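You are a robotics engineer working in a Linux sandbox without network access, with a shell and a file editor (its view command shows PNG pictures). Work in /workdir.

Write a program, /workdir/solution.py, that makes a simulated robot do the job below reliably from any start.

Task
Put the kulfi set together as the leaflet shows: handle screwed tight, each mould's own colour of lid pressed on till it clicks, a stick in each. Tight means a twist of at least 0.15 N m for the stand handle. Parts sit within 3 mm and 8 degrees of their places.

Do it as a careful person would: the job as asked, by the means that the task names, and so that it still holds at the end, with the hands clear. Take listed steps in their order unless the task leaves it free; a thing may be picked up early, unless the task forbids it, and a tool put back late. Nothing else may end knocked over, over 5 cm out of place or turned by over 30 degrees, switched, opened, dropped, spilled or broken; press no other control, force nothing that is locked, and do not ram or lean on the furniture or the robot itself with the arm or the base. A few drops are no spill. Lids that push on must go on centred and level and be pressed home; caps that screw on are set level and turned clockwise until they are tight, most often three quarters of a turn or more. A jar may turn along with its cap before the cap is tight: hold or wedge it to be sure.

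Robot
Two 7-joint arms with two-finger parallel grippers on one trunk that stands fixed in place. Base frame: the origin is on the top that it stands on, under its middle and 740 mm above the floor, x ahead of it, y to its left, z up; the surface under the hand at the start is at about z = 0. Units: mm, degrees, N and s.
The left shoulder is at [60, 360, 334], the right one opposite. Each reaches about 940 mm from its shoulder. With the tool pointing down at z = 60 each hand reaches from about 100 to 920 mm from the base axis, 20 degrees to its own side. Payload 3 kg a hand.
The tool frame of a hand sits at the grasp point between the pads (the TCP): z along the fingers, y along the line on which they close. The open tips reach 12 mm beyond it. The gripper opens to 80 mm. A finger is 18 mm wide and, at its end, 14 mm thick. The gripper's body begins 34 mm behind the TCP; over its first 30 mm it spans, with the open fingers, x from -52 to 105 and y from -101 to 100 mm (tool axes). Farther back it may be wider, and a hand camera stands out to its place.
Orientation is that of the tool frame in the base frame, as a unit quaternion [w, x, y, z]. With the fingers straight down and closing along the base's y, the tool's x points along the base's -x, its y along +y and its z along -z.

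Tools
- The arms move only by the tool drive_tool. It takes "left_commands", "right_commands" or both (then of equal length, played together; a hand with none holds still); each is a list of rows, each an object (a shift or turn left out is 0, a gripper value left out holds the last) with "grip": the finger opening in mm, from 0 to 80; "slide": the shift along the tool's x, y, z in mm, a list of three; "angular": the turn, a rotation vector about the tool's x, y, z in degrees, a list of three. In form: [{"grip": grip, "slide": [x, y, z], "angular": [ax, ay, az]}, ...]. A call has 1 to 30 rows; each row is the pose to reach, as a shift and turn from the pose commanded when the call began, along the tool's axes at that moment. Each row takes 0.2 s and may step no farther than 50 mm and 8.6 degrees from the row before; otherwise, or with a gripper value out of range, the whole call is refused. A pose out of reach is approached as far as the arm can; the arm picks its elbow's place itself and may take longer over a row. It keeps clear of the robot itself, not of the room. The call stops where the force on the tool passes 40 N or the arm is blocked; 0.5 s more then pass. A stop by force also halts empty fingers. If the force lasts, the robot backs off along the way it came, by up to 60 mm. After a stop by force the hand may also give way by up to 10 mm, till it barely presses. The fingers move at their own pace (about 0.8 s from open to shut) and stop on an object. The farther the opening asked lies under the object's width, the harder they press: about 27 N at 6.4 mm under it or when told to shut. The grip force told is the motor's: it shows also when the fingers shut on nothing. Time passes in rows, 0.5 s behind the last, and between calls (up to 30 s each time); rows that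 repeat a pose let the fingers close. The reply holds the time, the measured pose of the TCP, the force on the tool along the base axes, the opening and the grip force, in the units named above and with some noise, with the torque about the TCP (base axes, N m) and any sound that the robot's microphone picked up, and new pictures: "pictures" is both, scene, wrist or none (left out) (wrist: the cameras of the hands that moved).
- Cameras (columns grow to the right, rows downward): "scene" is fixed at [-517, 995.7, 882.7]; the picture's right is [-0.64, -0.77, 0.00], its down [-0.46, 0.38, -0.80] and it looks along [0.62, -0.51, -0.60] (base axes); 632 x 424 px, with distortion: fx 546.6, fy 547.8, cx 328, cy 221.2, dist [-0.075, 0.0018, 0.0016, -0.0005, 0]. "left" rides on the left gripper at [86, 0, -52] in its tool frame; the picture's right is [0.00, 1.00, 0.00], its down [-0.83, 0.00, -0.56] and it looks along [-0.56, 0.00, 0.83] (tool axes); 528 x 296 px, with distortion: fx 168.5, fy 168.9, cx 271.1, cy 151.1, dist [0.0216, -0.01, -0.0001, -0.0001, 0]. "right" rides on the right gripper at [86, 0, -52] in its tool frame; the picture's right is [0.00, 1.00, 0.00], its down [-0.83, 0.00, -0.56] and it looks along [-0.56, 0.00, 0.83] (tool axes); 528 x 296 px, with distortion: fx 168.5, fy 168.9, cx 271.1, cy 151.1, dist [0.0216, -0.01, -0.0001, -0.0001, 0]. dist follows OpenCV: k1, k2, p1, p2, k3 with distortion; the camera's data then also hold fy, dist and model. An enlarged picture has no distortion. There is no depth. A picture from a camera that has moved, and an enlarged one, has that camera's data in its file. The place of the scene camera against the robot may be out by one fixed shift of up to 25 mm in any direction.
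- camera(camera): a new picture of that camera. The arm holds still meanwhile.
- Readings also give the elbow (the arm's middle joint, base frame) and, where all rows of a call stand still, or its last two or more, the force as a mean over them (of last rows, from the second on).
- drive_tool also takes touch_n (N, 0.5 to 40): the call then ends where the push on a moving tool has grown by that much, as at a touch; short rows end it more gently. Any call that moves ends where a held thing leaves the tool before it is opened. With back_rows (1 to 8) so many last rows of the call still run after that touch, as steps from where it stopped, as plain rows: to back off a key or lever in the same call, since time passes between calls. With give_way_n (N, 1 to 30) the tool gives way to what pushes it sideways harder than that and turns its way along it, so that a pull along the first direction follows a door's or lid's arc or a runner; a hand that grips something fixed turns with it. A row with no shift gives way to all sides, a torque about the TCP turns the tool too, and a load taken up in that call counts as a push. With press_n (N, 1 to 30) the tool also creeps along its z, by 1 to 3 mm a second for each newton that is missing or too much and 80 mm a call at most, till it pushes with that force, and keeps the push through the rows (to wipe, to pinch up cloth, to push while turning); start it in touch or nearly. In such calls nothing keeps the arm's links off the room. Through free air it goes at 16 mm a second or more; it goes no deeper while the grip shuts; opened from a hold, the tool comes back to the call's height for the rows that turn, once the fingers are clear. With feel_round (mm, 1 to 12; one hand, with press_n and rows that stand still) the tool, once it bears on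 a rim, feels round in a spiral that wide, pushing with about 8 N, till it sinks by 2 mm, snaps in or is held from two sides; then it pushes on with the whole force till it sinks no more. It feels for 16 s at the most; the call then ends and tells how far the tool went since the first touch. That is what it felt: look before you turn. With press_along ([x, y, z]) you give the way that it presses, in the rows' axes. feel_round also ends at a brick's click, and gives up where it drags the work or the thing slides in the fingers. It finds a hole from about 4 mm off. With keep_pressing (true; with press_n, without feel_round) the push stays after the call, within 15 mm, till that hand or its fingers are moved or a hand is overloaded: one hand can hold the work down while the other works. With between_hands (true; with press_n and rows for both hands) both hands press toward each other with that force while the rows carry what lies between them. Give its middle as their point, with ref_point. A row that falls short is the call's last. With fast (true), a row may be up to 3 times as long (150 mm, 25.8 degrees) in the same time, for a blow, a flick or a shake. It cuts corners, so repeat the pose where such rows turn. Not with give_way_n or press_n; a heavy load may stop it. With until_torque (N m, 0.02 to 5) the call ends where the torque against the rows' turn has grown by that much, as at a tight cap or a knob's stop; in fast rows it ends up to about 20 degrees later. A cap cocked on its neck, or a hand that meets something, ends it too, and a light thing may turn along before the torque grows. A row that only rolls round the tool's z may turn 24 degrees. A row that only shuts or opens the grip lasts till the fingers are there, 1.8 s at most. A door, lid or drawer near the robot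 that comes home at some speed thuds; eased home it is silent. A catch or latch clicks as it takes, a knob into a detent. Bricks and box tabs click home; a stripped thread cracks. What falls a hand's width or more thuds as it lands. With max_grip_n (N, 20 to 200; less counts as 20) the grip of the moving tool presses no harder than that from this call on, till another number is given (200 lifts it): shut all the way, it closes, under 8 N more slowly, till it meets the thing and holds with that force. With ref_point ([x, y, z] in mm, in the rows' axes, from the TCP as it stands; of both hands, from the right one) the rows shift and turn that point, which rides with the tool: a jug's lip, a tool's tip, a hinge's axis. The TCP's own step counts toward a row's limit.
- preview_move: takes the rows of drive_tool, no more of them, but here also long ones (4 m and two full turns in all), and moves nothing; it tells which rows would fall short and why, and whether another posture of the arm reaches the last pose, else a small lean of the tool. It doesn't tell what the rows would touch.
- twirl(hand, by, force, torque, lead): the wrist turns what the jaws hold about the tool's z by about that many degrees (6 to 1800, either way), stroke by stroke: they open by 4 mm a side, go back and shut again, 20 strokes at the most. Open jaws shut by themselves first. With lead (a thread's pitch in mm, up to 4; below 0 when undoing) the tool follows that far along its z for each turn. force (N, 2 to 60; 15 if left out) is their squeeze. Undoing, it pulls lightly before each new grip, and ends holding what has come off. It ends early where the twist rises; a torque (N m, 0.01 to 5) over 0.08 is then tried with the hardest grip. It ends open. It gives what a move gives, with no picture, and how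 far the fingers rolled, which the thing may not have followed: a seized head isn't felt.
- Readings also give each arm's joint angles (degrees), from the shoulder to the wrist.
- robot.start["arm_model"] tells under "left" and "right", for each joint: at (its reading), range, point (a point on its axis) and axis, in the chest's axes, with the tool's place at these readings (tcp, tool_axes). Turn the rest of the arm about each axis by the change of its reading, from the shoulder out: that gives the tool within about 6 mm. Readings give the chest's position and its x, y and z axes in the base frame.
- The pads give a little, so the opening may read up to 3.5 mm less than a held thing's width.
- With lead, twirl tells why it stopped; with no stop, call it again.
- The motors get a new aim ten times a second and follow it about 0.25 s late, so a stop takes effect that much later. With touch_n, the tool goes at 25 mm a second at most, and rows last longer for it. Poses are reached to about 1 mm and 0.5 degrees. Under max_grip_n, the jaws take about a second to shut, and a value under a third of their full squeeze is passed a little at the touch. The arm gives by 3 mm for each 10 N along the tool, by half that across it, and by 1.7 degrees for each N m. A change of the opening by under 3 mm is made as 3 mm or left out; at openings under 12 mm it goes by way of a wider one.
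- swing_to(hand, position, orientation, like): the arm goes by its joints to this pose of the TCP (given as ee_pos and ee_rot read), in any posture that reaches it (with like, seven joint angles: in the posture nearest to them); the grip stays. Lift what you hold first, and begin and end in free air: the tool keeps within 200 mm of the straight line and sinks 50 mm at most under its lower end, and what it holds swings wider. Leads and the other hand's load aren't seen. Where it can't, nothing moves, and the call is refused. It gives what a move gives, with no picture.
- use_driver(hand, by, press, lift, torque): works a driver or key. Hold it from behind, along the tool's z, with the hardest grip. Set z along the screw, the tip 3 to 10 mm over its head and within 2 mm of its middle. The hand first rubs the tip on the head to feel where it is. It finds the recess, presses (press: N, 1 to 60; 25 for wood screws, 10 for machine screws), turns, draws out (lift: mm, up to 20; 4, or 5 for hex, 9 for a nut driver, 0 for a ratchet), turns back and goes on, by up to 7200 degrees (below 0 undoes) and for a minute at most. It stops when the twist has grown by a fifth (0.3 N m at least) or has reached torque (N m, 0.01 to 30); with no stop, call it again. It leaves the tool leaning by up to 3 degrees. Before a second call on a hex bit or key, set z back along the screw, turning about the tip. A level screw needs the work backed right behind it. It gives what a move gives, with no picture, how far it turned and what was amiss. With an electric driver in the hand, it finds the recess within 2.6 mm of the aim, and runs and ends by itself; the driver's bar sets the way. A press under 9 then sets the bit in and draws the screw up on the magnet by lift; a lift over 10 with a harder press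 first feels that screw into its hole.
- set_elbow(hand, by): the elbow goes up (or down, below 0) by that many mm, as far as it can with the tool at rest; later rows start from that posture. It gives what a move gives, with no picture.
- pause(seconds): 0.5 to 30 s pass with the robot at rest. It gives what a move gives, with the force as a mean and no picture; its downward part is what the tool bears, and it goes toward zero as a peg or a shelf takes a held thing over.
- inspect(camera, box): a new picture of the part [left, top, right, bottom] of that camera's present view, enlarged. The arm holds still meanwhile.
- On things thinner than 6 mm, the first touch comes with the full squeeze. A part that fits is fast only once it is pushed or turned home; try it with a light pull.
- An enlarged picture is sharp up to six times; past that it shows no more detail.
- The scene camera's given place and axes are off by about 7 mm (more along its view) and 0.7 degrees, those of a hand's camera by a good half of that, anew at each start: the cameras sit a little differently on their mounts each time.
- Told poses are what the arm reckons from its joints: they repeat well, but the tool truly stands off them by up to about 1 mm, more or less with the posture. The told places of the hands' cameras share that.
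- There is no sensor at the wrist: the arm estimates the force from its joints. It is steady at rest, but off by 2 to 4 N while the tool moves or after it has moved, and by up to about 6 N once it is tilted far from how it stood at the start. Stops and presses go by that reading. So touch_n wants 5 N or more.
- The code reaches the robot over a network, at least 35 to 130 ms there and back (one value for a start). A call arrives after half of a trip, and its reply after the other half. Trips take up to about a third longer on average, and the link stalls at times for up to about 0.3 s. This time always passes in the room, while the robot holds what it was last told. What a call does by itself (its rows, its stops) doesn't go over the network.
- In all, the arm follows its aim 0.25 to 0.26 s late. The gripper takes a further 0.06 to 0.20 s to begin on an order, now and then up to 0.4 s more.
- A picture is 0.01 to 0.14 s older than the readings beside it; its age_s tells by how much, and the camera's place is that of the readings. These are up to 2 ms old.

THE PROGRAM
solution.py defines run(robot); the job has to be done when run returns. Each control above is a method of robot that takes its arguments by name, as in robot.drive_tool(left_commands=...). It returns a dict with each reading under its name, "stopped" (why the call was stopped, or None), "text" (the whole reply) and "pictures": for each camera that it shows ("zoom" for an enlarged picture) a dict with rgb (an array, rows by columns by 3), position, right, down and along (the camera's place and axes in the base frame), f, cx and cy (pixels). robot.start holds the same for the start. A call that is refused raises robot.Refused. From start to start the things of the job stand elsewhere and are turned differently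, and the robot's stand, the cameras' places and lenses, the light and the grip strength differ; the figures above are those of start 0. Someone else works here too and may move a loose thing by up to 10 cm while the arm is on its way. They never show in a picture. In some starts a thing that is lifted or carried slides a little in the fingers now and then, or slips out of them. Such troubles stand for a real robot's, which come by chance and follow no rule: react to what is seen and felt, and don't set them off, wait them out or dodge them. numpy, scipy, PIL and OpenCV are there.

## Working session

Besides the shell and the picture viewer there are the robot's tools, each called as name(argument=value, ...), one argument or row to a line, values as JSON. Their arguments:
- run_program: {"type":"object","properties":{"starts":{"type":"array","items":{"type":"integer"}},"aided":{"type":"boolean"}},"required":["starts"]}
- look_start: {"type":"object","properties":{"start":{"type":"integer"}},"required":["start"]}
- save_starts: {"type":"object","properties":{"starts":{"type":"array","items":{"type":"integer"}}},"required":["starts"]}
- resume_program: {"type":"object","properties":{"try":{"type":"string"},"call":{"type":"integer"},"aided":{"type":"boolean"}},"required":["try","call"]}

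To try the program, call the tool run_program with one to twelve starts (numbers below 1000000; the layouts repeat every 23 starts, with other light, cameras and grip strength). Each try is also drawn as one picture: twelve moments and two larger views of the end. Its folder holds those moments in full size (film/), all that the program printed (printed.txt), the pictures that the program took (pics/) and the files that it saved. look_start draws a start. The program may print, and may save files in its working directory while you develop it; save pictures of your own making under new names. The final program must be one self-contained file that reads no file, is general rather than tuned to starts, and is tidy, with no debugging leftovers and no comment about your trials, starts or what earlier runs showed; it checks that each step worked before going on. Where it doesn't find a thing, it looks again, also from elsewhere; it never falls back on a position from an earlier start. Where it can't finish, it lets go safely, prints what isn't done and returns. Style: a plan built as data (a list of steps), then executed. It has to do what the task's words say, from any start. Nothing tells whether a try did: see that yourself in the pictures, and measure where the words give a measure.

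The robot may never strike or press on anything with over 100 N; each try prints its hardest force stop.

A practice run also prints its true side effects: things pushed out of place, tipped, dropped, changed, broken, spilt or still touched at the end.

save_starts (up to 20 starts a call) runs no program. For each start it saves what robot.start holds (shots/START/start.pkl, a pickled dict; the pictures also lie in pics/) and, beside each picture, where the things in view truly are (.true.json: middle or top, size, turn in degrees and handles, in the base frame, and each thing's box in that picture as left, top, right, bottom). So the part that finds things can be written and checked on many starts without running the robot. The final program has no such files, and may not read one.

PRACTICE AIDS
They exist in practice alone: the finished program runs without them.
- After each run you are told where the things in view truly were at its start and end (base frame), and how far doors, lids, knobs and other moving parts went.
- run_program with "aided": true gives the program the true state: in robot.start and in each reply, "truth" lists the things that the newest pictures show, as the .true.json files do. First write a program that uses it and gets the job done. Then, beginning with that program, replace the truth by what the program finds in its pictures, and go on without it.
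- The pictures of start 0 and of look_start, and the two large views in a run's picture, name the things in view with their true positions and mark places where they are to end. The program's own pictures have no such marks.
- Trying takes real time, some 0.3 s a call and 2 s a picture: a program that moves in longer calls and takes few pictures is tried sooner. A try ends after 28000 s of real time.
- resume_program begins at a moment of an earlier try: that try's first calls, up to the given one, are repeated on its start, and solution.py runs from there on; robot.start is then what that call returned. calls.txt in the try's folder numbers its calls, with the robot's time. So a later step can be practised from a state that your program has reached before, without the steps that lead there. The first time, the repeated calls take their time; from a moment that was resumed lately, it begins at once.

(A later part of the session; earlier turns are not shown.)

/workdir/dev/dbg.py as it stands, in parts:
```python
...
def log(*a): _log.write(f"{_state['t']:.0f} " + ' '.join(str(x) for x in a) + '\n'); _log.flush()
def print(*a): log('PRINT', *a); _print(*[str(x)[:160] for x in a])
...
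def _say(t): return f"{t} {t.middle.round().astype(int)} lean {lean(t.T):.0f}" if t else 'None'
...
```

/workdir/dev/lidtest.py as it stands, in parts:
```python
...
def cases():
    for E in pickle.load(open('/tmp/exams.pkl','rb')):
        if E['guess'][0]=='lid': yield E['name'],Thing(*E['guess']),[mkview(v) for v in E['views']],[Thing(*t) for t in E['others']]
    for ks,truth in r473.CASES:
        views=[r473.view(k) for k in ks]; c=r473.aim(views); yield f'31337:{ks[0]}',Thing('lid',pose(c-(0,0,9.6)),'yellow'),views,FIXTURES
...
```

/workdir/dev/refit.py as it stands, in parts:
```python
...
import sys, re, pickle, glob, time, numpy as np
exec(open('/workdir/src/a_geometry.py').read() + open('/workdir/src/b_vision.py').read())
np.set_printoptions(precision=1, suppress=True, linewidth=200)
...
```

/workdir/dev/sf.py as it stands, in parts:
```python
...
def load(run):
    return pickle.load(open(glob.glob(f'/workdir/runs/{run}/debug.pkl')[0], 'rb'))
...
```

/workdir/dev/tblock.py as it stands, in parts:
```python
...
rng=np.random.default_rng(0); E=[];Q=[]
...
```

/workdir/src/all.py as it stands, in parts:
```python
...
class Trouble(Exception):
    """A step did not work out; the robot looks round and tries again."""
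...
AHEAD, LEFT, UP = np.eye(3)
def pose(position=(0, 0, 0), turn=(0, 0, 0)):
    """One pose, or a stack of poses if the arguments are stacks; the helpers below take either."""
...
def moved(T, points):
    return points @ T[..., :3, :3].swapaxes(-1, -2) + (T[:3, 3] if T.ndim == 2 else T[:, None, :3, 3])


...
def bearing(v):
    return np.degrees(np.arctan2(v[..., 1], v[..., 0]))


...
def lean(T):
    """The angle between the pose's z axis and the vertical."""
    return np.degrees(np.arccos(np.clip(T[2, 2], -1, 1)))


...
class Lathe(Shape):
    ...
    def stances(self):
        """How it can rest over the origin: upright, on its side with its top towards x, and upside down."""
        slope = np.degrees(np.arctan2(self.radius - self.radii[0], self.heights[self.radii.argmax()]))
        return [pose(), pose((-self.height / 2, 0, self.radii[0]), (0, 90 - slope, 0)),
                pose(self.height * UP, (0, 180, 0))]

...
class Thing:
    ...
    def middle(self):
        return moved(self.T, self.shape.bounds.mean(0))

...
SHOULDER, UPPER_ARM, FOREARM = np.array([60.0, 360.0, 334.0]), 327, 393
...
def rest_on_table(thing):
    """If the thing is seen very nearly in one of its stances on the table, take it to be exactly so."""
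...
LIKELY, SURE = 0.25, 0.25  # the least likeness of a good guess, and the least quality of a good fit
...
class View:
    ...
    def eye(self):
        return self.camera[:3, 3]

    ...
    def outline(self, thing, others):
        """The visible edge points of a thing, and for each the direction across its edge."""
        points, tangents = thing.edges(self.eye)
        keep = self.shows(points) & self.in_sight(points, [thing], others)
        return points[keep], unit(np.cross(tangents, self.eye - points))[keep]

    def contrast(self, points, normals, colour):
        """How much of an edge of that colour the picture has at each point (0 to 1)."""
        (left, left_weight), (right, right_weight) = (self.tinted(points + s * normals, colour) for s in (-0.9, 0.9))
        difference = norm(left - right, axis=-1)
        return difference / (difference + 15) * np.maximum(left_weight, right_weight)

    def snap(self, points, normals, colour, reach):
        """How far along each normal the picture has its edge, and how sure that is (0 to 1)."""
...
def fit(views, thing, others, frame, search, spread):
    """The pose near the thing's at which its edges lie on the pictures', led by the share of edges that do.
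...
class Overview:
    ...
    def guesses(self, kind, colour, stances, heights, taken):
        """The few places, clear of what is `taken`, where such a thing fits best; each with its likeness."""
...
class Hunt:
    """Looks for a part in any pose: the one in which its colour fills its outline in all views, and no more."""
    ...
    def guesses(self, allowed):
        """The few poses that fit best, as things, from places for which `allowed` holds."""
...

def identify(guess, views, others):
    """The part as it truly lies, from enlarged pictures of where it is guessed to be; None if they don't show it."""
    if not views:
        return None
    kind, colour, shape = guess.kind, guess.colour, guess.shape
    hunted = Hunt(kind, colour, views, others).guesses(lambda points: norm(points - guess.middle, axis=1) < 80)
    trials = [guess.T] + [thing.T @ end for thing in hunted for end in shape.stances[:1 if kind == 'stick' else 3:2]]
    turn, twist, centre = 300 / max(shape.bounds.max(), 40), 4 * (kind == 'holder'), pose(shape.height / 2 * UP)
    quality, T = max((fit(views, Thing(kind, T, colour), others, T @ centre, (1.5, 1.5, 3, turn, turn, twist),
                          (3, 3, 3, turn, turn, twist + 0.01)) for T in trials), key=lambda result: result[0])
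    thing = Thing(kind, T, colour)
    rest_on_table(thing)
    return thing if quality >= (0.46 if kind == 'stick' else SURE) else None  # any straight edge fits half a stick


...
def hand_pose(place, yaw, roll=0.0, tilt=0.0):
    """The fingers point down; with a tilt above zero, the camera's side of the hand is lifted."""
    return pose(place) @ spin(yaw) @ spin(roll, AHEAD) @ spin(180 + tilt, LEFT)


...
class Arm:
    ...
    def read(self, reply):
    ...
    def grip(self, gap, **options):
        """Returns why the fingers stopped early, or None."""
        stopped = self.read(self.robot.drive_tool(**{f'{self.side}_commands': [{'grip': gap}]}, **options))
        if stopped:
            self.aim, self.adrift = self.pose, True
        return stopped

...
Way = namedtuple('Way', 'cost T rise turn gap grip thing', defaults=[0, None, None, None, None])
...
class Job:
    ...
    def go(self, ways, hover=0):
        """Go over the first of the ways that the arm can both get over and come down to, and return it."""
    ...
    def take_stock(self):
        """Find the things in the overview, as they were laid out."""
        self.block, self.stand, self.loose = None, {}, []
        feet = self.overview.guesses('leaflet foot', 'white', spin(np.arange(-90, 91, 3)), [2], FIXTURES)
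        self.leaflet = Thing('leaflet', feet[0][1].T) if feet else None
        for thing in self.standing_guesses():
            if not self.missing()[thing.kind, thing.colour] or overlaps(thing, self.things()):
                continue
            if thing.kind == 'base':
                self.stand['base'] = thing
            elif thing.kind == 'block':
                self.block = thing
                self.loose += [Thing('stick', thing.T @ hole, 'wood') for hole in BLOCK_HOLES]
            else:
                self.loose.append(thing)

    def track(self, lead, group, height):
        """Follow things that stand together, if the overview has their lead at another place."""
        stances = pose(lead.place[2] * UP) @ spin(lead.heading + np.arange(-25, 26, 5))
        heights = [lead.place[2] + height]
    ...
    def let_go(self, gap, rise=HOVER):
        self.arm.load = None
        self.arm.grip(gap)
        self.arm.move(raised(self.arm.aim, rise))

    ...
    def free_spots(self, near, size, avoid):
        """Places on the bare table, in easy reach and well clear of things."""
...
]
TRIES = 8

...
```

View /workdir/v/b.png

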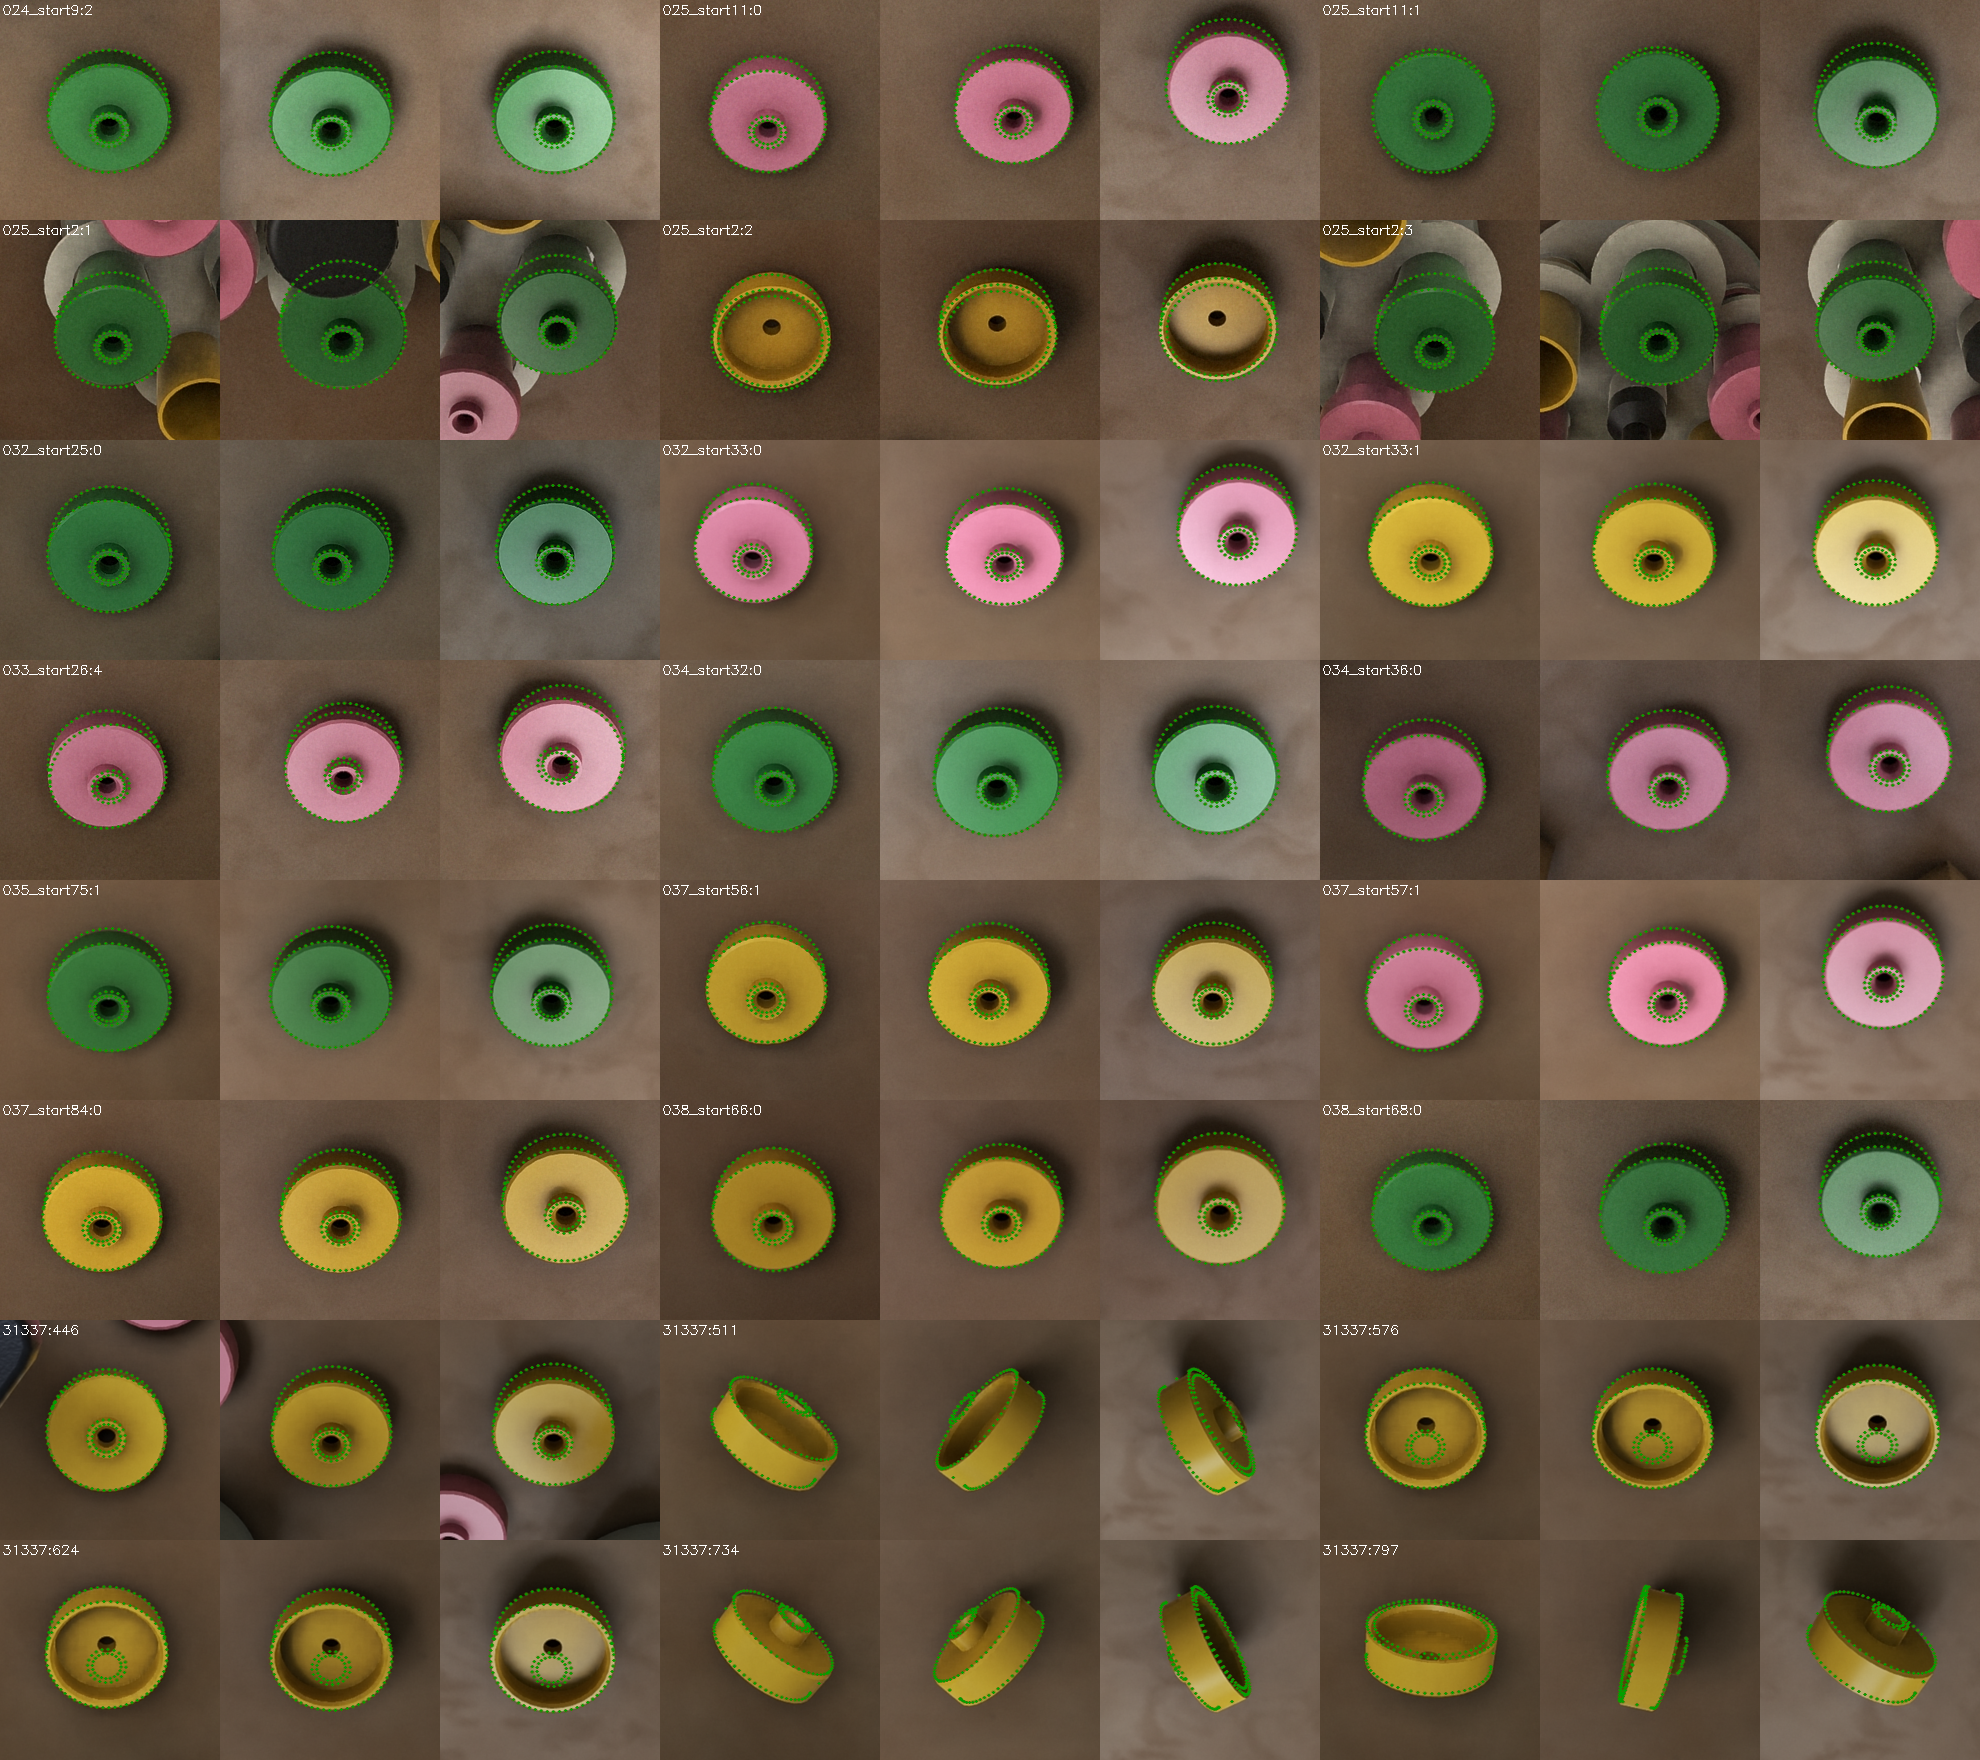

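```bash
cd /workdir && cat > dev/lidtest2.py <<'EOF'
import sys; sys.path.insert(0,'/workdir/dev')
from lidtest import *
K=dict(pickle.load(open('/tmp/lids.pkl','rb')))
FLIP=pose(13*UP,(0,180,0)); WRONG={'31337:511','31337:576','31337:624'}
def boss(views,lid,others):
    a=[];b=[]
    for v in views:
        p,n=v.outline(lid,others); k=moved(inv(lid.T),p)[:,2]>15
        if k.sum():
            o,s=v.snap(p[k],n[k],lid.colour,0.8); a+=list(s*(abs(o)<0.5)); b+=list(v.contrast(p[k][None],n[k],lid.colour)[0])
    return f'n {len(a):3d} snap {np.mean(a) if a else 0:.2f} contrast {np.mean(b) if b else 0:.2f}'
for name,guess,views,others in cases():
    T=K[name]@(FLIP if name in WRONG else np.eye(4)); s=name.ljust(15)
    for U in (T,T@FLIP):
        q,U=fit(views,Thing('lid',U,guess.colour),others,U@pose(9.6*UP),(1.5,1.5,3,7.5,7.5,0),(3,3,3,7.5,7.5,.01))
        s+=f' | q {q:.2f} lean {lean(U):3.0f} z {Thing("lid",U).middle[2]:.1f} '+boss(views,Thing('lid',U,guess.colour),others)
    print(s,flush=True)
EOF
time python3 dev/lidtest2.py
```

```text
024_start9:2    | q 0.59 lean   1 z 9.5 n 160 snap 0.82 contrast 0.76 | q 0.37 lean 176 z 2.5 n   0 snap 0.00 contrast 0.00
025_start11:0   | q 0.68 lean   1 z 9.5 n 160 snap 0.65 contrast 0.78 | q 0.46 lean 180 z 3.0 n   0 snap 0.00 contrast 0.00
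025_start11:1   | q 0.57 lean   0 z 8.9 n 160 snap 0.75 contrast 0.73 | q 0.32 lean 173 z 1.8 n   0 snap 0.00 contrast 0.00
025_start2:1    | q 0.64 lean   1 z 93.2 n 160 snap 0.79 contrast 0.71 | q 0.42 lean 179 z 86.5 n   0 snap 0.00 contrast 0.00
025_start2:2    | q 0.56 lean 179 z 8.1 n   0 snap 0.00 contrast 0.00 | q 0.61 lean   0 z 14.4 n 160 snap 0.19 contrast 0.38
025_start2:3    | q 0.67 lean   1 z 92.9 n 160 snap 0.84 contrast 0.71 | q 0.44 lean 180 z 86.2 n   0 snap 0.00 contrast 0.00
032_start25:0   | q 0.65 lean   0 z 10.0 n 160 snap 0.81 contrast 0.72 | q 0.42 lean 180 z 3.2 n   0 snap 0.00 contrast 0.00
032_start33:0   | q 0.74 lean   0 z 10.8 n 160 snap 0.70 contrast 0.80 | q 0.49 lean 180 z 4.3 n   0 snap 0.00 contrast 0.00
032_start33:1   | q 0.79 lean   1 z 10.6 n 160 snap 0.75 contrast 0.75 | q 0.51 lean 180 z 4.1 n   0 snap 0.00 contrast 0.00
033_start26:4   | q 0.59 lean   1 z 9.4 n 160 snap 0.69 contrast 0.79 | q 0.41 lean 177 z 2.6 n   0 snap 0.00 contrast 0.00
034_start32:0   | q 0.60 lean   0 z 9.4 n 160 snap 0.78 contrast 0.74 | q 0.33 lean 178 z 3.9 n   0 snap 0.00 contrast 0.00
034_start36:0   | q 0.69 lean   0 z 8.7 n 160 snap 0.63 contrast 0.77 | q 0.33 lean 174 z 4.3 n   0 snap 0.00 contrast 0.00
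035_start75:1   | q 0.59 lean   1 z 11.1 n 160 snap 0.73 contrast 0.71 | q 0.35 lean 178 z 5.0 n   0 snap 0.00 contrast 0.00
037_start56:1   | q 0.80 lean   0 z 11.2 n 160 snap 0.73 contrast 0.77 | q 0.54 lean 179 z 4.7 n   0 snap 0.00 contrast 0.00
037_start57:1   | q 0.67 lean   1 z 8.6 n 160 snap 0.70 contrast 0.78 | q 0.45 lean 180 z 2.2 n   0 snap 0.00 contrast 0.00
037_start84:0   | q 0.72 lean   0 z 11.0 n 160 snap 0.65 contrast 0.78 | q 0.51 lean 179 z 4.4 n   0 snap 0.00 contrast 0.00
038_start66:0   | q 0.73 lean   0 z 9.1 n 160 snap 0.64 contrast 0.73 | q 0.50 lean 180 z 2.6 n   0 snap 0.00 contrast 0.00
038_start68:0   | q 0.54 lean   0 z 9.9 n 160 snap 0.65 contrast 0.72 | q 0.36 lean 180 z 3.3 n   0 snap 0.00 contrast 0.00
31337:446       | q 0.81 lean   0 z 10.9 n 160 snap 0.82 contrast 0.79 | q 0.52 lean 180 z 4.3 n   0 snap 0.00 contrast 0.00
31337:511       | q 0.51 lean  90 z 23.9 n  47 snap 0.77 contrast 0.76 | q 0.50 lean  91 z 24.0 n 127 snap 0.31 contrast 0.61
31337:576       | q 0.63 lean 179 z 11.4 n   0 snap 0.00 contrast 0.00 | q 0.66 lean   0 z 17.7 n 160 snap 0.12 contrast 0.36
31337:624       | q 0.62 lean 179 z 11.1 n   0 snap 0.00 contrast 0.00 | q 0.68 lean   1 z 17.3 n 160 snap 0.12 contrast 0.36
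31337:734       | q 0.56 lean  91 z 24.1 n 136 snap 0.62 contrast 0.74 | q 0.43 lean  90 z 24.2 n  46 snap 0.08 contrast 0.20
31337:797       | q 0.51 lean  90 z 23.7 n  56 snap 0.57 contrast 0.61 | q 0.56 lean  91 z 24.2 n 120 snap 0.22 contrast 0.47
real	0m34.025s
user	0m30.462s
sys	0m3.889s
```

```bash
cd /workdir && python3 - <<'EOF'
import re
p='src/b_vision.py'; s=open(p).read()
old=s[s.index('def identify(guess, views, others):'):]
new='''def boss_shown(views, lid, others):
    """The share of a lid's boss that the pictures show; a middling one if the boss would be hidden in them."""
    found = [0.42] * 10
    for view in views:
        points, normals = view.outline(lid, others)
        on_boss = moved(inv(lid.T), points)[:, 2] > 15
        if on_boss.any():
            offsets, sure = view.snap(points[on_boss], normals[on_boss], lid.colour, 0.8)
            found += list(sure * (abs(offsets) < 0.5))
    return np.mean(found)


def identify(guess, views, others):
    """The part as it truly lies, from enlarged pictures of where it is guessed to be; None if they don't show it."""
    if not views:
        return None
    kind, colour, shape = guess.kind, guess.colour, guess.shape
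    turn, twist, centre = 300 / max(shape.bounds.max(), 40), 4 * (kind == 'holder'), pose(shape.height / 2 * UP)

    def refit(T):
        quality, T = fit(views, Thing(kind, T, colour), others, T @ centre, (1.5, 1.5, 3, turn, turn, twist),
                         (3, 3, 3, turn, turn, twist + 0.01))
        return quality, Thing(kind, T, colour)

    hunted = Hunt(kind, colour, views, others).guesses(lambda points: norm(points - guess.middle, axis=1) < 80)
    trials = [guess.T] + [thing.T @ end for thing in hunted for end in shape.stances[:1 if kind == 'stick' else 3:2]]
    best, thing = max(map(refit, trials), key=lambda result: result[0])
    if kind == 'lid':  # its rim fits either way round
        ends = [refit(thing.T @ end)[1] for end in (pose(), pose(13 * UP, (0, 180, 0)))]
        thing = max(ends, key=lambda lid: boss_shown(views, lid, others))
    rest_on_table(thing)
    return thing if best >= (0.46 if kind == 'stick' else SURE) else None  # any straight edge fits half a stick


'''
open(p,'w').write(s.replace(old,new))
p='src/d_job.py'; s=open(p).read()
s=s.replace('''        self.loose.append(thing)
        self.let_go(arm.width + 12)

    def put_aside''','''        self.loose.append(thing)
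        self.let_go(arm.width + 12)
        self.failed_ways = [way for way in self.failed_ways if not way.grip]  # the part now lies otherwise

    def put_aside''')
s=s.replace('TRIES = 8','TRIES = 10')
open(p,'w').write(s)
EOF
dev/build 99; diff old/final1/all.py src/all.py; grep -n "^SURE\|SURE *=\|SURE," src/*.py | head -3; cat dev/sc_drop.py; echo ----; cat dev/sc_other.py; echo; echo ----; cat dev/sc_pole.py
```

```text
1854 src/all.py
679a680,691
> def boss_shown(views, lid, others):
>     """The share of a lid's boss that the pictures show; a middling one if the boss would be hidden in them."""
>     found = [0.42] * 10
>     for view in views:
>         points, normals = view.outline(lid, others)
>         on_boss = moved(inv(lid.T), points)[:, 2] > 15
>         if on_boss.any():
>             offsets, sure = view.snap(points[on_boss], normals[on_boss], lid.colour, 0.8)
>             found += list(sure * (abs(offsets) < 0.5))
>     return np.mean(found)
> 
> 
684a697,703
>     turn, twist, centre = 300 / max(shape.bounds.max(), 40), 4 * (kind == 'holder'), pose(shape.height / 2 * UP)
> 
>     def refit(T):
>         quality, T = fit(views, Thing(kind, T, colour), others, T @ centre, (1.5, 1.5, 3, turn, turn, twist),
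>                          (3, 3, 3, turn, turn, twist + 0.01))
>         return quality, Thing(kind, T, colour)
> 
687,690c706,709
<     turn, twist, centre = 300 / max(shape.bounds.max(), 40), 4 * (kind == 'holder'), pose(shape.height / 2 * UP)
<     quality, T = max((fit(views, Thing(kind, T, colour), others, T @ centre, (1.5, 1.5, 3, turn, turn, twist),
<                           (3, 3, 3, turn, turn, twist + 0.01)) for T in trials), key=lambda result: result[0])
<     thing = Thing(kind, T, colour)
---
>     best, thing = max(map(refit, trials), key=lambda result: result[0])
>     if kind == 'lid':  # its rim fits either way round
>         ends = [refit(thing.T @ end)[1] for end in (pose(), pose(13 * UP, (0, 180, 0)))]
>         thing = max(ends, key=lambda lid: boss_shown(views, lid, others))
692c711
<     return thing if quality >= (0.46 if kind == 'stick' else SURE) else None  # any straight edge fits half a stick
---
>     return thing if best >= (0.46 if kind == 'stick' else SURE) else None  # any straight edge fits half a stick
1453a1473
>         self.failed_ways = [way for way in self.failed_ways if not way.grip]  # the part now lies otherwise
1815c1835
< TRIES = 8
---
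> TRIES = 10
src/all.py:324:LIKELY, SURE = 0.25, 0.25  # the least likeness of a good guess, and the least quality of a good fit
src/b_vision.py:3:LIKELY, SURE = 0.25, 0.25  # the least likeness of a good guess, and the least quality of a good fit
DROP = dict(holder=0.3, handle=0.7, mould=0.5, lid=0.6, stick=0.6)
def SCENARIO(plan):
    state = dict(left=None, rng=None)
    drive, pick = Arm.drive, Job.pick
    def new_pick(job, ways):
        if state['rng'] is None: state['rng'] = np.random.default_rng(int(job.robot.start['pictures']['left']['rgb'].sum()))
        way = pick(job, ways)
        first = not way.thing.stray
        state['left'] = int(state['rng'].integers(1, 62)) if first and state['rng'].random() < DROP[way.thing.kind] else None
        return way
    def new_drive(arm, path, **options):
        if arm.load and state['left'] is not None:
            if len(path) > state['left']:
                if state['left']: drive(arm, path[:state['left']], **options)
                state['left'] = None
                log('DROP', _say(arm.load)); arm.grip(min(80, arm.gap + 5)); raise Trouble('dropped')
            state['left'] -= len(path)
        return drive(arm, path, **options)
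    Arm.drive, Job.pick = new_drive, new_pick
    return plan
----
def probe(job):
    arm = job.arm
    r = job.robot.pause(seconds=0.5)
    log('right', r['right_elbow'], r['right_joint angles'], r['right_ee_pos'])
    arm.move(from_polar((0, 400, 330, 0, 0, 0)))
    arm.move(from_polar((-55, 480, 330, 0, 0, 0)))
    arm.settle()
    for x, y in ((91, -199), (80, -231), (130, -231), (180, -260), (40, -200), (100, -170), (200, -320), (230, -360)):
        for tilt in (-27, -9, 0, 18, 36):
            out = []
            for yaw in (-60, 0, 60):
                az = bearing(np.array([x, y, 0]) - SHOULDER)
                T = hand_pose(np.array([x, y, 100.]), az + yaw, 0, tilt)
                a = from_polar(np.r_[-55, 480, 100, polar(T)[3:]])
                b = pose((x + 60, y + 70, 100)) @ hand_pose((0, 0, 0), az + yaw, 0, tilt)
                path = [raised(a, 120), a, b] + list(raised(T, np.arange(0, 260, 10.)))
                text = job.robot._r.preview_move(left_commands=arm.rows(path))['text']
                m = re.search(r'row (\d+): ([^;]*);', text) if 'fall short' in text else None
                out.append(f'{100 + 10 * (int(m[1]) - 4)}:{m[2][-9:]}' if m else 'ok')
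            log('probe', x, y, 'tilt', tilt, out)
def SCENARIO(plan): return [plan[0], Step('probe', probe)]

----
def SCENARIO(plan):
    def probe(job):
        import pickle
        arm = job.arm; out = []
        target = Thing('mould', pose((30, 0, 40)))
        for T in (hand_pose((250, 60, 130), 200, 0, 45), hand_pose((190, 60, 200), 205, 0, 30), hand_pose((40, 110, 260), 270, 0, 35), hand_pose((170, 10, 260), 180, 0, 10), hand_pose((230, -100, 150), 165, 0, 40)):
            if leeway(T) < 0: log('leeway', leeway(T)); continue
            try: job.go([Way(0, T)])
            except Trouble as e: log('no', e); continue
            out.append(_pack(arm.look_at([Thing('pole plate', pose()), target], 30)))
        z = job.robot.inspect(camera='scene', box=[400, 120, 560, 300])['pictures']['zoom']
        job.go([Way(0, hand_pose((220, 30, 250), 250, 0, 15))])
        res = []
        lid = min((t for t in job.loose if t.kind == 'lid'), key=lambda t: norm(t.place))
        log('lid', lid.place)
        arm.grip(56)
        for tilt in (0, 18, 36, 54):
            for yaw in range(120, 361, 15):
                T = hand_pose(lid.place + (25 if tilt == 0 else 17) * UP, yaw, 0, tilt)
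                if leeway(T) < -10: continue
                path = sweep(arm.aim, raised(T, 230)) + [raised(T, h) for h in (180, 130, 90, 60, 30, 0)]
                text = job.robot.preview_move(left_commands=arm.rows(path)[-30:])['text']
                res.append((tilt, yaw, len(path), text))
        pickle.dump((out, z, res, arm.mount, [(t.kind, t.T, t.colour) for t in job.things()]), open('probe.pkl', 'wb'))
    return plan[:3] + [Step('probe', probe)]
```

```bash
cd /workdir && time python3 dev/lidtest.py
```

```text
024_start9:2 green (array([283.4,  53. ,   9.6]), 0, -105)
025_start11:0 pink (array([318.2, -40.5,   9.6]), 0, -55)
025_start11:1 green (array([303.3, 158.7,   9.6]), 0, 50)
025_start2:1 green (array([405.6, 154.7,  93.2]), 1, 124)
025_start2:2 yellow (array([329.9,  60.7,   9.6]), 180, -125)
025_start2:3 green (array([379.4, 264.4,  92.9]), 1, -14)
032_start25:0 green (array([187.2, -23.6,   9.6]), 0, -90)
032_start33:0 pink (array([313.4,  59. ,   9.6]), 0, -63)
032_start33:1 yellow (array([229.5,  29.4,   9.6]), 0, 117)
033_start26:4 pink (array([324.2, -61.7,   9.6]), 0, -154)
034_start32:0 green (array([356.4,  26. ,   9.6]), 0, -143)
034_start36:0 pink (array([ 252.1, -230.8,    9.6]), 0, -125)
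035_start75:1 green (array([464.9, -30.6,   9.6]), 0, -104)
037_start56:1 yellow (array([284.8,  21.9,   9.6]), 0, -106)
037_start57:1 pink (array([248.7, -43.7,   9.6]), 0, -79)
037_start84:0 yellow (array([ 498.3, -153.7,    9.6]), 0, 156)
038_start66:0 yellow (array([430.3, 105.3,   9.6]), 0, -45)
038_start68:0 green (array([493.6,  67. ,   9.6]), 0, -91)
31337:446 yellow (array([108.6,  -1.2,   9.6]), 0, 110)
31337:511 yellow (array([254.5, -40.9,  21.9]), 90, -67)
31337:576 yellow (array([227.4, -50.3,   9.6]), 180, 180)
31337:624 yellow (array([227.3, -50.7,   9.6]), 180, -140)
31337:734 yellow (array([269.1, -27.5,  21.9]), 90, 113)
31337:797 yellow (array([270.5,  -6.8,  21.9]), 90, -35)
real	2m29.746s
user	2m36.014s
sys	0m2.693s
```

```bash
cd /workdir && cat > dev/sc_tumble.py <<'EOF'
def SCENARIO(plan):
    state = dict(rng=None)
    pick = Job.pick
    def new_pick(job, ways):
        if state['rng'] is None: state['rng'] = np.random.default_rng(int(job.robot.start['pictures']['left']['rgb'].sum()))
        way = pick(job, ways); arm, rng = job.arm, state['rng']
        if way.thing.kind == 'lid' and not way.thing.stray:
            spots = list(job.free_spots(way.thing.middle, 60, ()))
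            tilt, z = rng.uniform(48, 66), rng.uniform(50, 100)
            try: job.go([Way(0, hand_pose(s[:3, 3] + z * UP, bearing(s[:3, 3] - SHOULDER) + yaw, 0, tilt)) for s in spots for yaw in (0, -40, 40)])
            except NoWay: return way
            log('DROP', _say(arm.load), f'tilt {tilt:.0f} z {z:.0f}'); arm.grip(30); raise Trouble('dropped')
        return way
    Job.pick = new_pick
    return plan
EOF
dev/build 20 dev/sc_tumble.py
```

```text
1854 src/all.py
```

run_program(
  starts=[3,7,12,18],
)

```text
start 3: the program ran to its end; ended at 1262 s after 788 calls; force stops 0; side effects: none; picture: runs/042_start3/film.png
truly, at the start (base frame, mm): kulfi stand base middle [224.0, 332.0, 37.0], turned -98.0 degrees; mould holder middle [432.0, 311.0, 11.0], turned -78.0 degrees; kulfi mould middle [182.0, 476.0, 43.0], turned -62.0 degrees; bamboo stick middle [187.0, 133.0, 67.0], turned -96.0 degrees; kulfi mould middle [395.0, 600.0, 43.0], turned -128.0 degrees; bamboo stick middle [183.0, 99.0, 67.0], turned -96.0 degrees; kulfi mould middle [188.0, 647.0, 43.0], turned -105.0 degrees; bamboo stick middle [180.0, 65.0, 67.0], turned -96.0 degrees; kulfi mould middle [436.0, 679.0, 43.0], turned -57.0 degrees; bamboo stick middle [176.0, 31.0, 67.0], turned -96.0 degrees; kulfi mould middle [199.0, 735.0, 43.0], turned -74.0 degrees; bamboo stick middle [173.0, -3.0, 67.0], turned -96.0 degrees; kulfi mould middle [307.0, 643.0, 43.0], turned -58.0 degrees; bamboo stick middle [169.0, -37.0, 67.0], turned -96.0 degrees; stand handle middle [112.0, 646.0, 44.0], turned -57.0 degrees; mould lid middle [283.0, 199.0, 10.0], turned -96.0 degrees
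truly, at the end (base frame, mm): kulfi stand base middle [409.0, 490.0, 37.0], turned -104.0 degrees; mould holder middle [409.0, 490.0, 55.0], turned -105.0 degrees; kulfi mould middle [423.0, 543.0, 49.0], turned -9.0 degrees; bamboo stick middle [187.0, 133.0, 67.0], turned -96.0 degrees; kulfi mould middle [369.0, 529.0, 49.0], turned -100.0 degrees; bamboo stick middle [183.0, 99.0, 67.0], turned -96.0 degrees; kulfi mould middle [355.0, 474.0, 49.0], turned -130.0 degrees; bamboo stick middle [180.0, 65.0, 67.0], turned -96.0 degrees; kulfi mould middle [394.0, 436.0, 49.0], turned -151.0 degrees; bamboo stick middle [176.0, 31.0, 67.0], turned -96.0 degrees; kulfi mould middle [448.0, 451.0, 49.0], turned -130.0 degrees; bamboo stick middle [173.0, -3.0, 67.0], turned -96.0 degrees; kulfi mould middle [463.0, 504.0, 49.0], turned -37.0 degrees; bamboo stick middle [169.0, -37.0, 67.0], turned -96.0 degrees; stand handle middle [409.0, 490.0, 110.0], turned -135.0 degrees; mould lid middle [423.0, 543.0, 91.0], turned -34.0 degrees
press a pink lid on mould 1: dropped
press a green lid on mould 2: dropped
press a yellow lid on mould 3: dropped
press a pink lid on mould 4: dropped
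press a green lid on mould 5: dropped
press a yellow lid on mould 6: dropped
The kulfi set is put together.

start 7: the program ran to its end; ended at 1424 s after 873 calls; force stops 0; side effects: none; picture: runs/042_start7/film.png
truly, at the start (base frame, mm): kulfi stand base middle [229.0, 226.0, 37.0], turned -89.0 degrees; mould holder middle [423.0, 321.0, 11.0], turned -88.0 degrees; kulfi mould middle [226.0, 361.0, 43.0], turned -83.0 degrees; bamboo stick middle [126.0, 37.0, 67.0], turned -79.0 degrees; kulfi mould middle [376.0, 510.0, 43.0], turned -90.0 degrees; bamboo stick middle [132.0, 4.0, 67.0], turned -79.0 degrees; kulfi mould middle [300.0, 436.0, 43.0], turned -69.0 degrees; bamboo stick middle [139.0, -29.0, 67.0], turned -79.0 degrees; kulfi mould middle [292.0, 549.0, 43.0], turned -112.0 degrees; bamboo stick middle [145.0, -63.0, 67.0], turned -79.0 degrees; bamboo stick middle [151.0, -96.0, 67.0], turned -79.0 degrees; kulfi mould middle [212.0, 623.0, 43.0], turned -72.0 degrees; bamboo stick middle [158.0, -130.0, 67.0], turned -79.0 degrees; mould lid middle [227.0, 37.0, 10.0], turned -93.0 degrees; mould lid middle [415.0, 40.0, 10.0], turned -74.0 degrees; mould lid middle [270.0, -58.0, 10.0], turned -82.0 degrees
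truly, at the end (base frame, mm): kulfi stand base middle [412.0, 190.0, 37.0], turned -101.0 degrees; mould holder middle [412.0, 190.0, 55.0], turned -162.0 degrees; kulfi mould middle [422.0, 245.0, 49.0], turned -63.0 degrees; bamboo stick middle [126.0, 37.0, 67.0], turned -79.0 degrees; kulfi mould middle [454.0, 152.0, 49.0], turned -101.0 degrees; bamboo stick middle [132.0, 4.0, 67.0], turned -79.0 degrees; kulfi mould middle [465.0, 207.0, 49.0], turned -45.0 degrees; bamboo stick middle [139.0, -29.0, 67.0], turned -79.0 degrees; kulfi mould middle [400.0, 136.0, 49.0], turned 159.0 degrees; bamboo stick middle [145.0, -63.0, 67.0], turned -79.0 degrees; kulfi mould middle [369.0, 227.0, 49.0], turned -73.0 degrees; bamboo stick middle [151.0, -96.0, 67.0], turned -79.0 degrees; kulfi mould middle [358.0, 172.0, 49.0], turned 138.0 degrees; bamboo stick middle [158.0, -130.0, 67.0], turned -79.0 degrees; stand handle middle [412.0, 190.0, 110.0], turned -134.0 degrees; mould lid middle [422.0, 245.0, 91.0], turned 89.0 degrees
press a pink lid on mould 1: dropped
press a green lid on mould 2: dropped
press a yellow lid on mould 3: dropped
press a pink lid on mould 4: dropped
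press a green lid on mould 5: dropped
press a yellow lid on mould 6: dropped
The kulfi set is put together.

start 12: the program ran to its end; ended at 1279 s after 778 calls; force stops 0; side effects: none; picture: runs/042_start12/film.png
truly, at the start (base frame, mm): kulfi stand base middle [263.0, 397.0, 37.0], turned -83.0 degrees; mould holder middle [456.0, 383.0, 11.0], turned -89.0 degrees; bamboo stick middle [90.0, 109.0, 67.0], turned -70.0 degrees; kulfi mould middle [375.0, 524.0, 43.0], turned -110.0 degrees; bamboo stick middle [102.0, 77.0, 67.0], turned -70.0 degrees; kulfi mould middle [271.0, 638.0, 43.0], turned -119.0 degrees; bamboo stick middle [114.0, 45.0, 67.0], turned -70.0 degrees; kulfi mould middle [299.0, 542.0, 43.0], turned -76.0 degrees; bamboo stick middle [125.0, 13.0, 67.0], turned -70.0 degrees; kulfi mould middle [281.0, 719.0, 43.0], turned -107.0 degrees; bamboo stick middle [137.0, -19.0, 67.0], turned -70.0 degrees; kulfi mould middle [351.0, 615.0, 43.0], turned -52.0 degrees; bamboo stick middle [149.0, -50.0, 67.0], turned -70.0 degrees; mould lid middle [173.0, 202.0, 10.0], turned -64.0 degrees; mould lid middle [307.0, 247.0, 10.0], turned -79.0 degrees; mould lid middle [283.0, 173.0, 10.0], turned -63.0 degrees
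truly, at the end (base frame, mm): kulfi stand base middle [442.0, 414.0, 37.0], turned -82.0 degrees; mould holder middle [442.0, 414.0, 55.0], turned -82.0 degrees; kulfi mould middle [433.0, 469.0, 49.0], turned -107.0 degrees; bamboo stick middle [90.0, 109.0, 67.0], turned -70.0 degrees; kulfi mould middle [389.0, 434.0, 49.0], turned -36.0 degrees; bamboo stick middle [102.0, 77.0, 67.0], turned -70.0 degrees; kulfi mould middle [398.0, 379.0, 49.0], turned 114.0 degrees; bamboo stick middle [114.0, 45.0, 67.0], turned -70.0 degrees; kulfi mould middle [449.0, 359.0, 49.0], turned -133.0 degrees; bamboo stick middle [125.0, 13.0, 67.0], turned -70.0 degrees; kulfi mould middle [493.0, 393.0, 49.0], turned -135.0 degrees; bamboo stick middle [137.0, -19.0, 67.0], turned -70.0 degrees; kulfi mould middle [486.0, 448.0, 49.0], turned -8.0 degrees; bamboo stick middle [149.0, -50.0, 67.0], turned -70.0 degrees; stand handle middle [442.0, 414.0, 110.0], turned -148.0 degrees; mould lid middle [433.0, 469.0, 91.0], turned 31.0 degrees
press a pink lid on mould 1: dropped
press a green lid on mould 2: dropped
press a yellow lid on mould 3: dropped
press a pink lid on mould 4: dropped
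press a green lid on mould 5: dropped
press a yellow lid on mould 6: dropped
The kulfi set is put together.

start 18: the program ran to its end; ended at 1627 s after 1027 calls; force stops 0; side effects: none; picture: runs/042_start18/film.png
truly, at the start (base frame, mm): kulfi stand base middle [259.0, 328.0, 37.0], turned -99.0 degrees; mould holder middle [471.0, 421.0, 11.0], turned -81.0 degrees; kulfi mould middle [278.0, 504.0, 43.0], turned -97.0 degrees; bamboo stick middle [135.0, 89.0, 67.0], turned -79.0 degrees; kulfi mould middle [388.0, 578.0, 43.0], turned -119.0 degrees; bamboo stick middle [141.0, 55.0, 67.0], turned -79.0 degrees; kulfi mould middle [176.0, 687.0, 43.0], turned -67.0 degrees; bamboo stick middle [148.0, 22.0, 67.0], turned -79.0 degrees; kulfi mould middle [255.0, 597.0, 43.0], turned -89.0 degrees; bamboo stick middle [154.0, -12.0, 67.0], turned -79.0 degrees; kulfi mould middle [139.0, 765.0, 43.0], turned -97.0 degrees; bamboo stick middle [160.0, -45.0, 67.0], turned -79.0 degrees; kulfi mould middle [327.0, 688.0, 43.0], turned -60.0 degrees; bamboo stick middle [167.0, -78.0, 67.0], turned -79.0 degrees; stand handle middle [188.0, 578.0, 44.0], turned -68.0 degrees; mould lid middle [271.0, 145.0, 10.0], turned -104.0 degrees
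truly, at the end (base frame, mm): kulfi stand base middle [435.0, 467.0, 37.0], turned -99.0 degrees; mould holder middle [435.0, 468.0, 55.0], turned -99.0 degrees; kulfi mould middle [444.0, 522.0, 49.0], turned -14.0 degrees; bamboo stick middle [135.0, 89.0, 67.0], turned -79.0 degrees; kulfi mould middle [391.0, 503.0, 49.0], turned -74.0 degrees; bamboo stick middle [141.0, 55.0, 67.0], turned -79.0 degrees; kulfi mould middle [487.0, 487.0, 49.0], turned -67.0 degrees; bamboo stick middle [148.0, 22.0, 67.0], turned -79.0 degrees; kulfi mould middle [426.0, 413.0, 49.0], turned -176.0 degrees; bamboo stick middle [154.0, -12.0, 67.0], turned -79.0 degrees; kulfi mould middle [477.0, 431.0, 49.0], turned -164.0 degrees; bamboo stick middle [160.0, -45.0, 67.0], turned -79.0 degrees; kulfi mould middle [382.0, 447.0, 49.0], turned -77.0 degrees; bamboo stick middle [167.0, -78.0, 67.0], turned -79.0 degrees; stand handle middle [435.0, 467.0, 110.0], turned -70.0 degrees; mould lid middle [444.0, 522.0, 91.0], turned 49.0 degrees
seat the holder on the base: the holder is not where it was
press a pink lid on mould 1: dropped
press a green lid on mould 2: dropped
press a yellow lid on mould 3: dropped
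press a pink lid on mould 4: dropped
press a green lid on mould 5: dropped
press a green lid on mould 5: the green lid is not where it was
press a green lid on mould 5: the green lid is not where it was
press a green lid on mould 5: the green lid is not where it was
press a yellow lid on mould 6: dropped
The kulfi set is put together.
```

```bash
cd /workdir && for n in 3 7 12 18; do echo == $n; grep -E "identify|set_down|PRINT|DROP" runs/042_start$n/log.txt | cut -c1-150; done
```

```text
== 3
176   set_down handle [114 792  44] lean 0
602 DROP pink lid [ 314 -114   74] lean 54 tilt 54 z 84
604 PRINT press a pink lid on mould 1: dropped
652   identify0 pink lid [290 -63  16] lean 21 4 views -> pink lid [290 -67  10] lean 0
721 DROP green lid [ 314 -113   57] lean 61 tilt 61 z 66
722 PRINT press a green lid on mould 2: dropped
766   identify1 green lid [283 -67  14] lean 12 4 views -> green lid [285 -67  10] lean 0
834 DROP yellow lid [401  -8  90] lean 56 tilt 56 z 99
835 PRINT press a yellow lid on mould 3: dropped
880   identify2 yellow lid [367  26  15] lean 21 4 views -> yellow lid [370  26  10] lean 0
947 DROP pink lid [380 271  61] lean 36 tilt 54 z 68
947 PRINT press a pink lid on mould 4: dropped
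960   set_down pink lid [429 225  10] lean 0
1048 DROP green lid [322 -15  43] lean 57 tilt 58 z 53
1049 PRINT press a green lid on mould 5: dropped
1095   identify3 green lid [302  10  15] lean 13 4 views -> green lid [304  10  10] lean 0
1167 DROP yellow lid [374  72  74] lean 54 tilt 54 z 83
1168 PRINT press a yellow lid on mould 6: dropped
1212   identify4 yellow lid [340 100  15] lean 10 4 views -> yellow lid [343 101  10] lean 0
1262 PRINT The kulfi set is put together.
== 7
158   set_down handle [312 720  44] lean 0
526   set_down pink mould [447 369  42] lean 0
657 DROP pink lid [389 403  55] lean 51 tilt 51 z 65
658 PRINT press a pink lid on mould 1: dropped
706   identify0 pink lid [347 391  19] lean 36 3 views -> pink lid [348 400  10] lean 0
742   set_down pink lid [447 423  10] lean 0
797 DROP green lid [388 403  71] lean 57 tilt 58 z 80
798 PRINT press a green lid on mould 2: dropped
845   identify1 green lid [354 398  12] lean 4 4 views -> green lid [353 399  10] lean 0
884   set_down green lid [447 423  10] lean 0
940 DROP yellow lid [387 403  71] lean 66 tilt 66 z 78
941 PRINT press a yellow lid on mould 3: dropped
988   identify2 yellow lid [354 401  17] lean 17 4 views -> yellow lid [354 399  10] lean 0
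1025   set_down yellow lid [447 423  10] lean 0
1080 DROP pink lid [389 403  71] lean 53 tilt 53 z 81
1081 PRINT press a pink lid on mould 4: dropped
1128   identify3 pink lid [341 389  19] lean 32 3 views -> pink lid [340 397  10] lean 0
1164   set_down pink lid [447 423  10] lean 0
1216 DROP green lid [393   1  52] lean 51 tilt 51 z 62
1217 PRINT press a green lid on mould 5: dropped
1263   identify4 green lid [366  26  15] lean 10 4 views -> green lid [366  25  10] lean 0
1332 DROP yellow lid [286  -6  60] lean 61 tilt 61 z 67
1333 PRINT press a yellow lid on mould 6: dropped
1379   identify5 yellow lid [268  24  15] lean 2 4 views -> yellow lid [268  23  10] lean 0
1424 PRINT The kulfi set is put together.
== 12
184   set_down handle [105 792  44] lean 0
634 DROP pink lid [268  40  44] lean 65 tilt 65 z 51
635 PRINT press a pink lid on mould 1: dropped
682   identify0 pink lid [256  64  12] lean 173 4 views -> pink lid [253  63  10] lean 0
752 DROP green lid [390 117  80] lean 63 tilt 63 z 87
754 PRINT press a green lid on mould 2: dropped
802   identify1 green lid [366 136   8] lean 171 4 views -> green lid [367 135  10] lean 0
870 DROP yellow lid [339  37  60] lean 50 tilt 50 z 70
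872 PRINT press a yellow lid on mould 3: dropped
925   identify2 yellow lid [309  70  11] lean 7 4 views -> yellow lid [309  70  10] lean 0
995 DROP pink lid [311   2  51] lean 16 tilt 60 z 57
996 PRINT press a pink lid on mould 4: dropped
1010   set_down pink lid [312   0  10] lean 0
1099 DROP green lid [373  57  48] lean 34 tilt 52 z 54
1100 PRINT press a green lid on mould 5: dropped
1113   set_down green lid [375  54  10] lean 0
1201 DROP yellow lid [380  66  77] lean 42 tilt 60 z 82
1202 PRINT press a yellow lid on mould 6: dropped
1216   set_down yellow lid [384  63  10] lean 0
1279 PRINT The kulfi set is put together.
== 18
91 PRINT seat the holder on the base: the holder is not where it was
137   identify0 holder [447 505  10] lean 169 4 views -> holder [454 506  11] lean 0
239   set_down handle [249 756  44] lean 0
607   set_down yellow mould [348 693  42] lean 0
658 DROP pink lid [ 342 -157   45] lean 55 tilt 56 z 54
659 PRINT press a pink lid on mould 1: dropped
703   identify1 pink lid [ 344 -107   23] lean 100 4 views -> pink lid [ 346 -131   10] lean 0
776 DROP green lid [356 656  91] lean 63 tilt 63 z 99
777 PRINT press a green lid on mould 2: dropped
822   identify2 green lid [330 630  11] lean 7 4 views -> green lid [331 630  10] lean 0
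887 DROP yellow lid [366  11  84] lean 63 tilt 63 z 92
888 PRINT press a yellow lid on mould 3: dropped
934   identify3 yellow lid [326  57  14] lean 13 4 views -> yellow lid [326  56  10] lean 0
1004 DROP pink lid [381  30  72] lean 41 tilt 59 z 77
1005 PRINT press a pink lid on mould 4: dropped
1018   set_down pink lid [366  45  10] lean 0
1099 DROP green lid [392 151  81] lean 49 tilt 50 z 92
1100 PRINT press a green lid on mould 5: dropped
1144   identify4 green lid [312 200  16] lean 16 4 views -> green lid [312 199  10] lean 180
1192   set_down green lid [438 135  22] lean 90
1198 PRINT press a green lid on mould 5: the green lid is not where it was
1245   identify5 green lid [423 160  16] lean 10 4 views -> green lid [423 160  10] lean 180
1288   set_down green lid [447 153  22] lean 90
1293 PRINT press a green lid on mould 5: the green lid is not where it was
1336   identify6 green lid [422 191  11] lean 170 4 views -> green lid [421 190  10] lean 180
1378   set_down green lid [447 162  22] lean 90
1384 PRINT press a green lid on mould 5: the green lid is not where it was
1432   identify7 green lid [474 179  22] lean 94 4 views -> green lid [474 180  22] lean 90
1474   set_down green lid [447 153  10] lean 0
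1533 DROP yellow lid [303  12  72] lean 62 tilt 62 z 80
1534 PRINT press a yellow lid on mould 6: dropped
1579   identify8 yellow lid [283  42  13] lean 9 4 views -> yellow lid [283  41  10] lean 0
1627 PRINT The kulfi set is put together.
```

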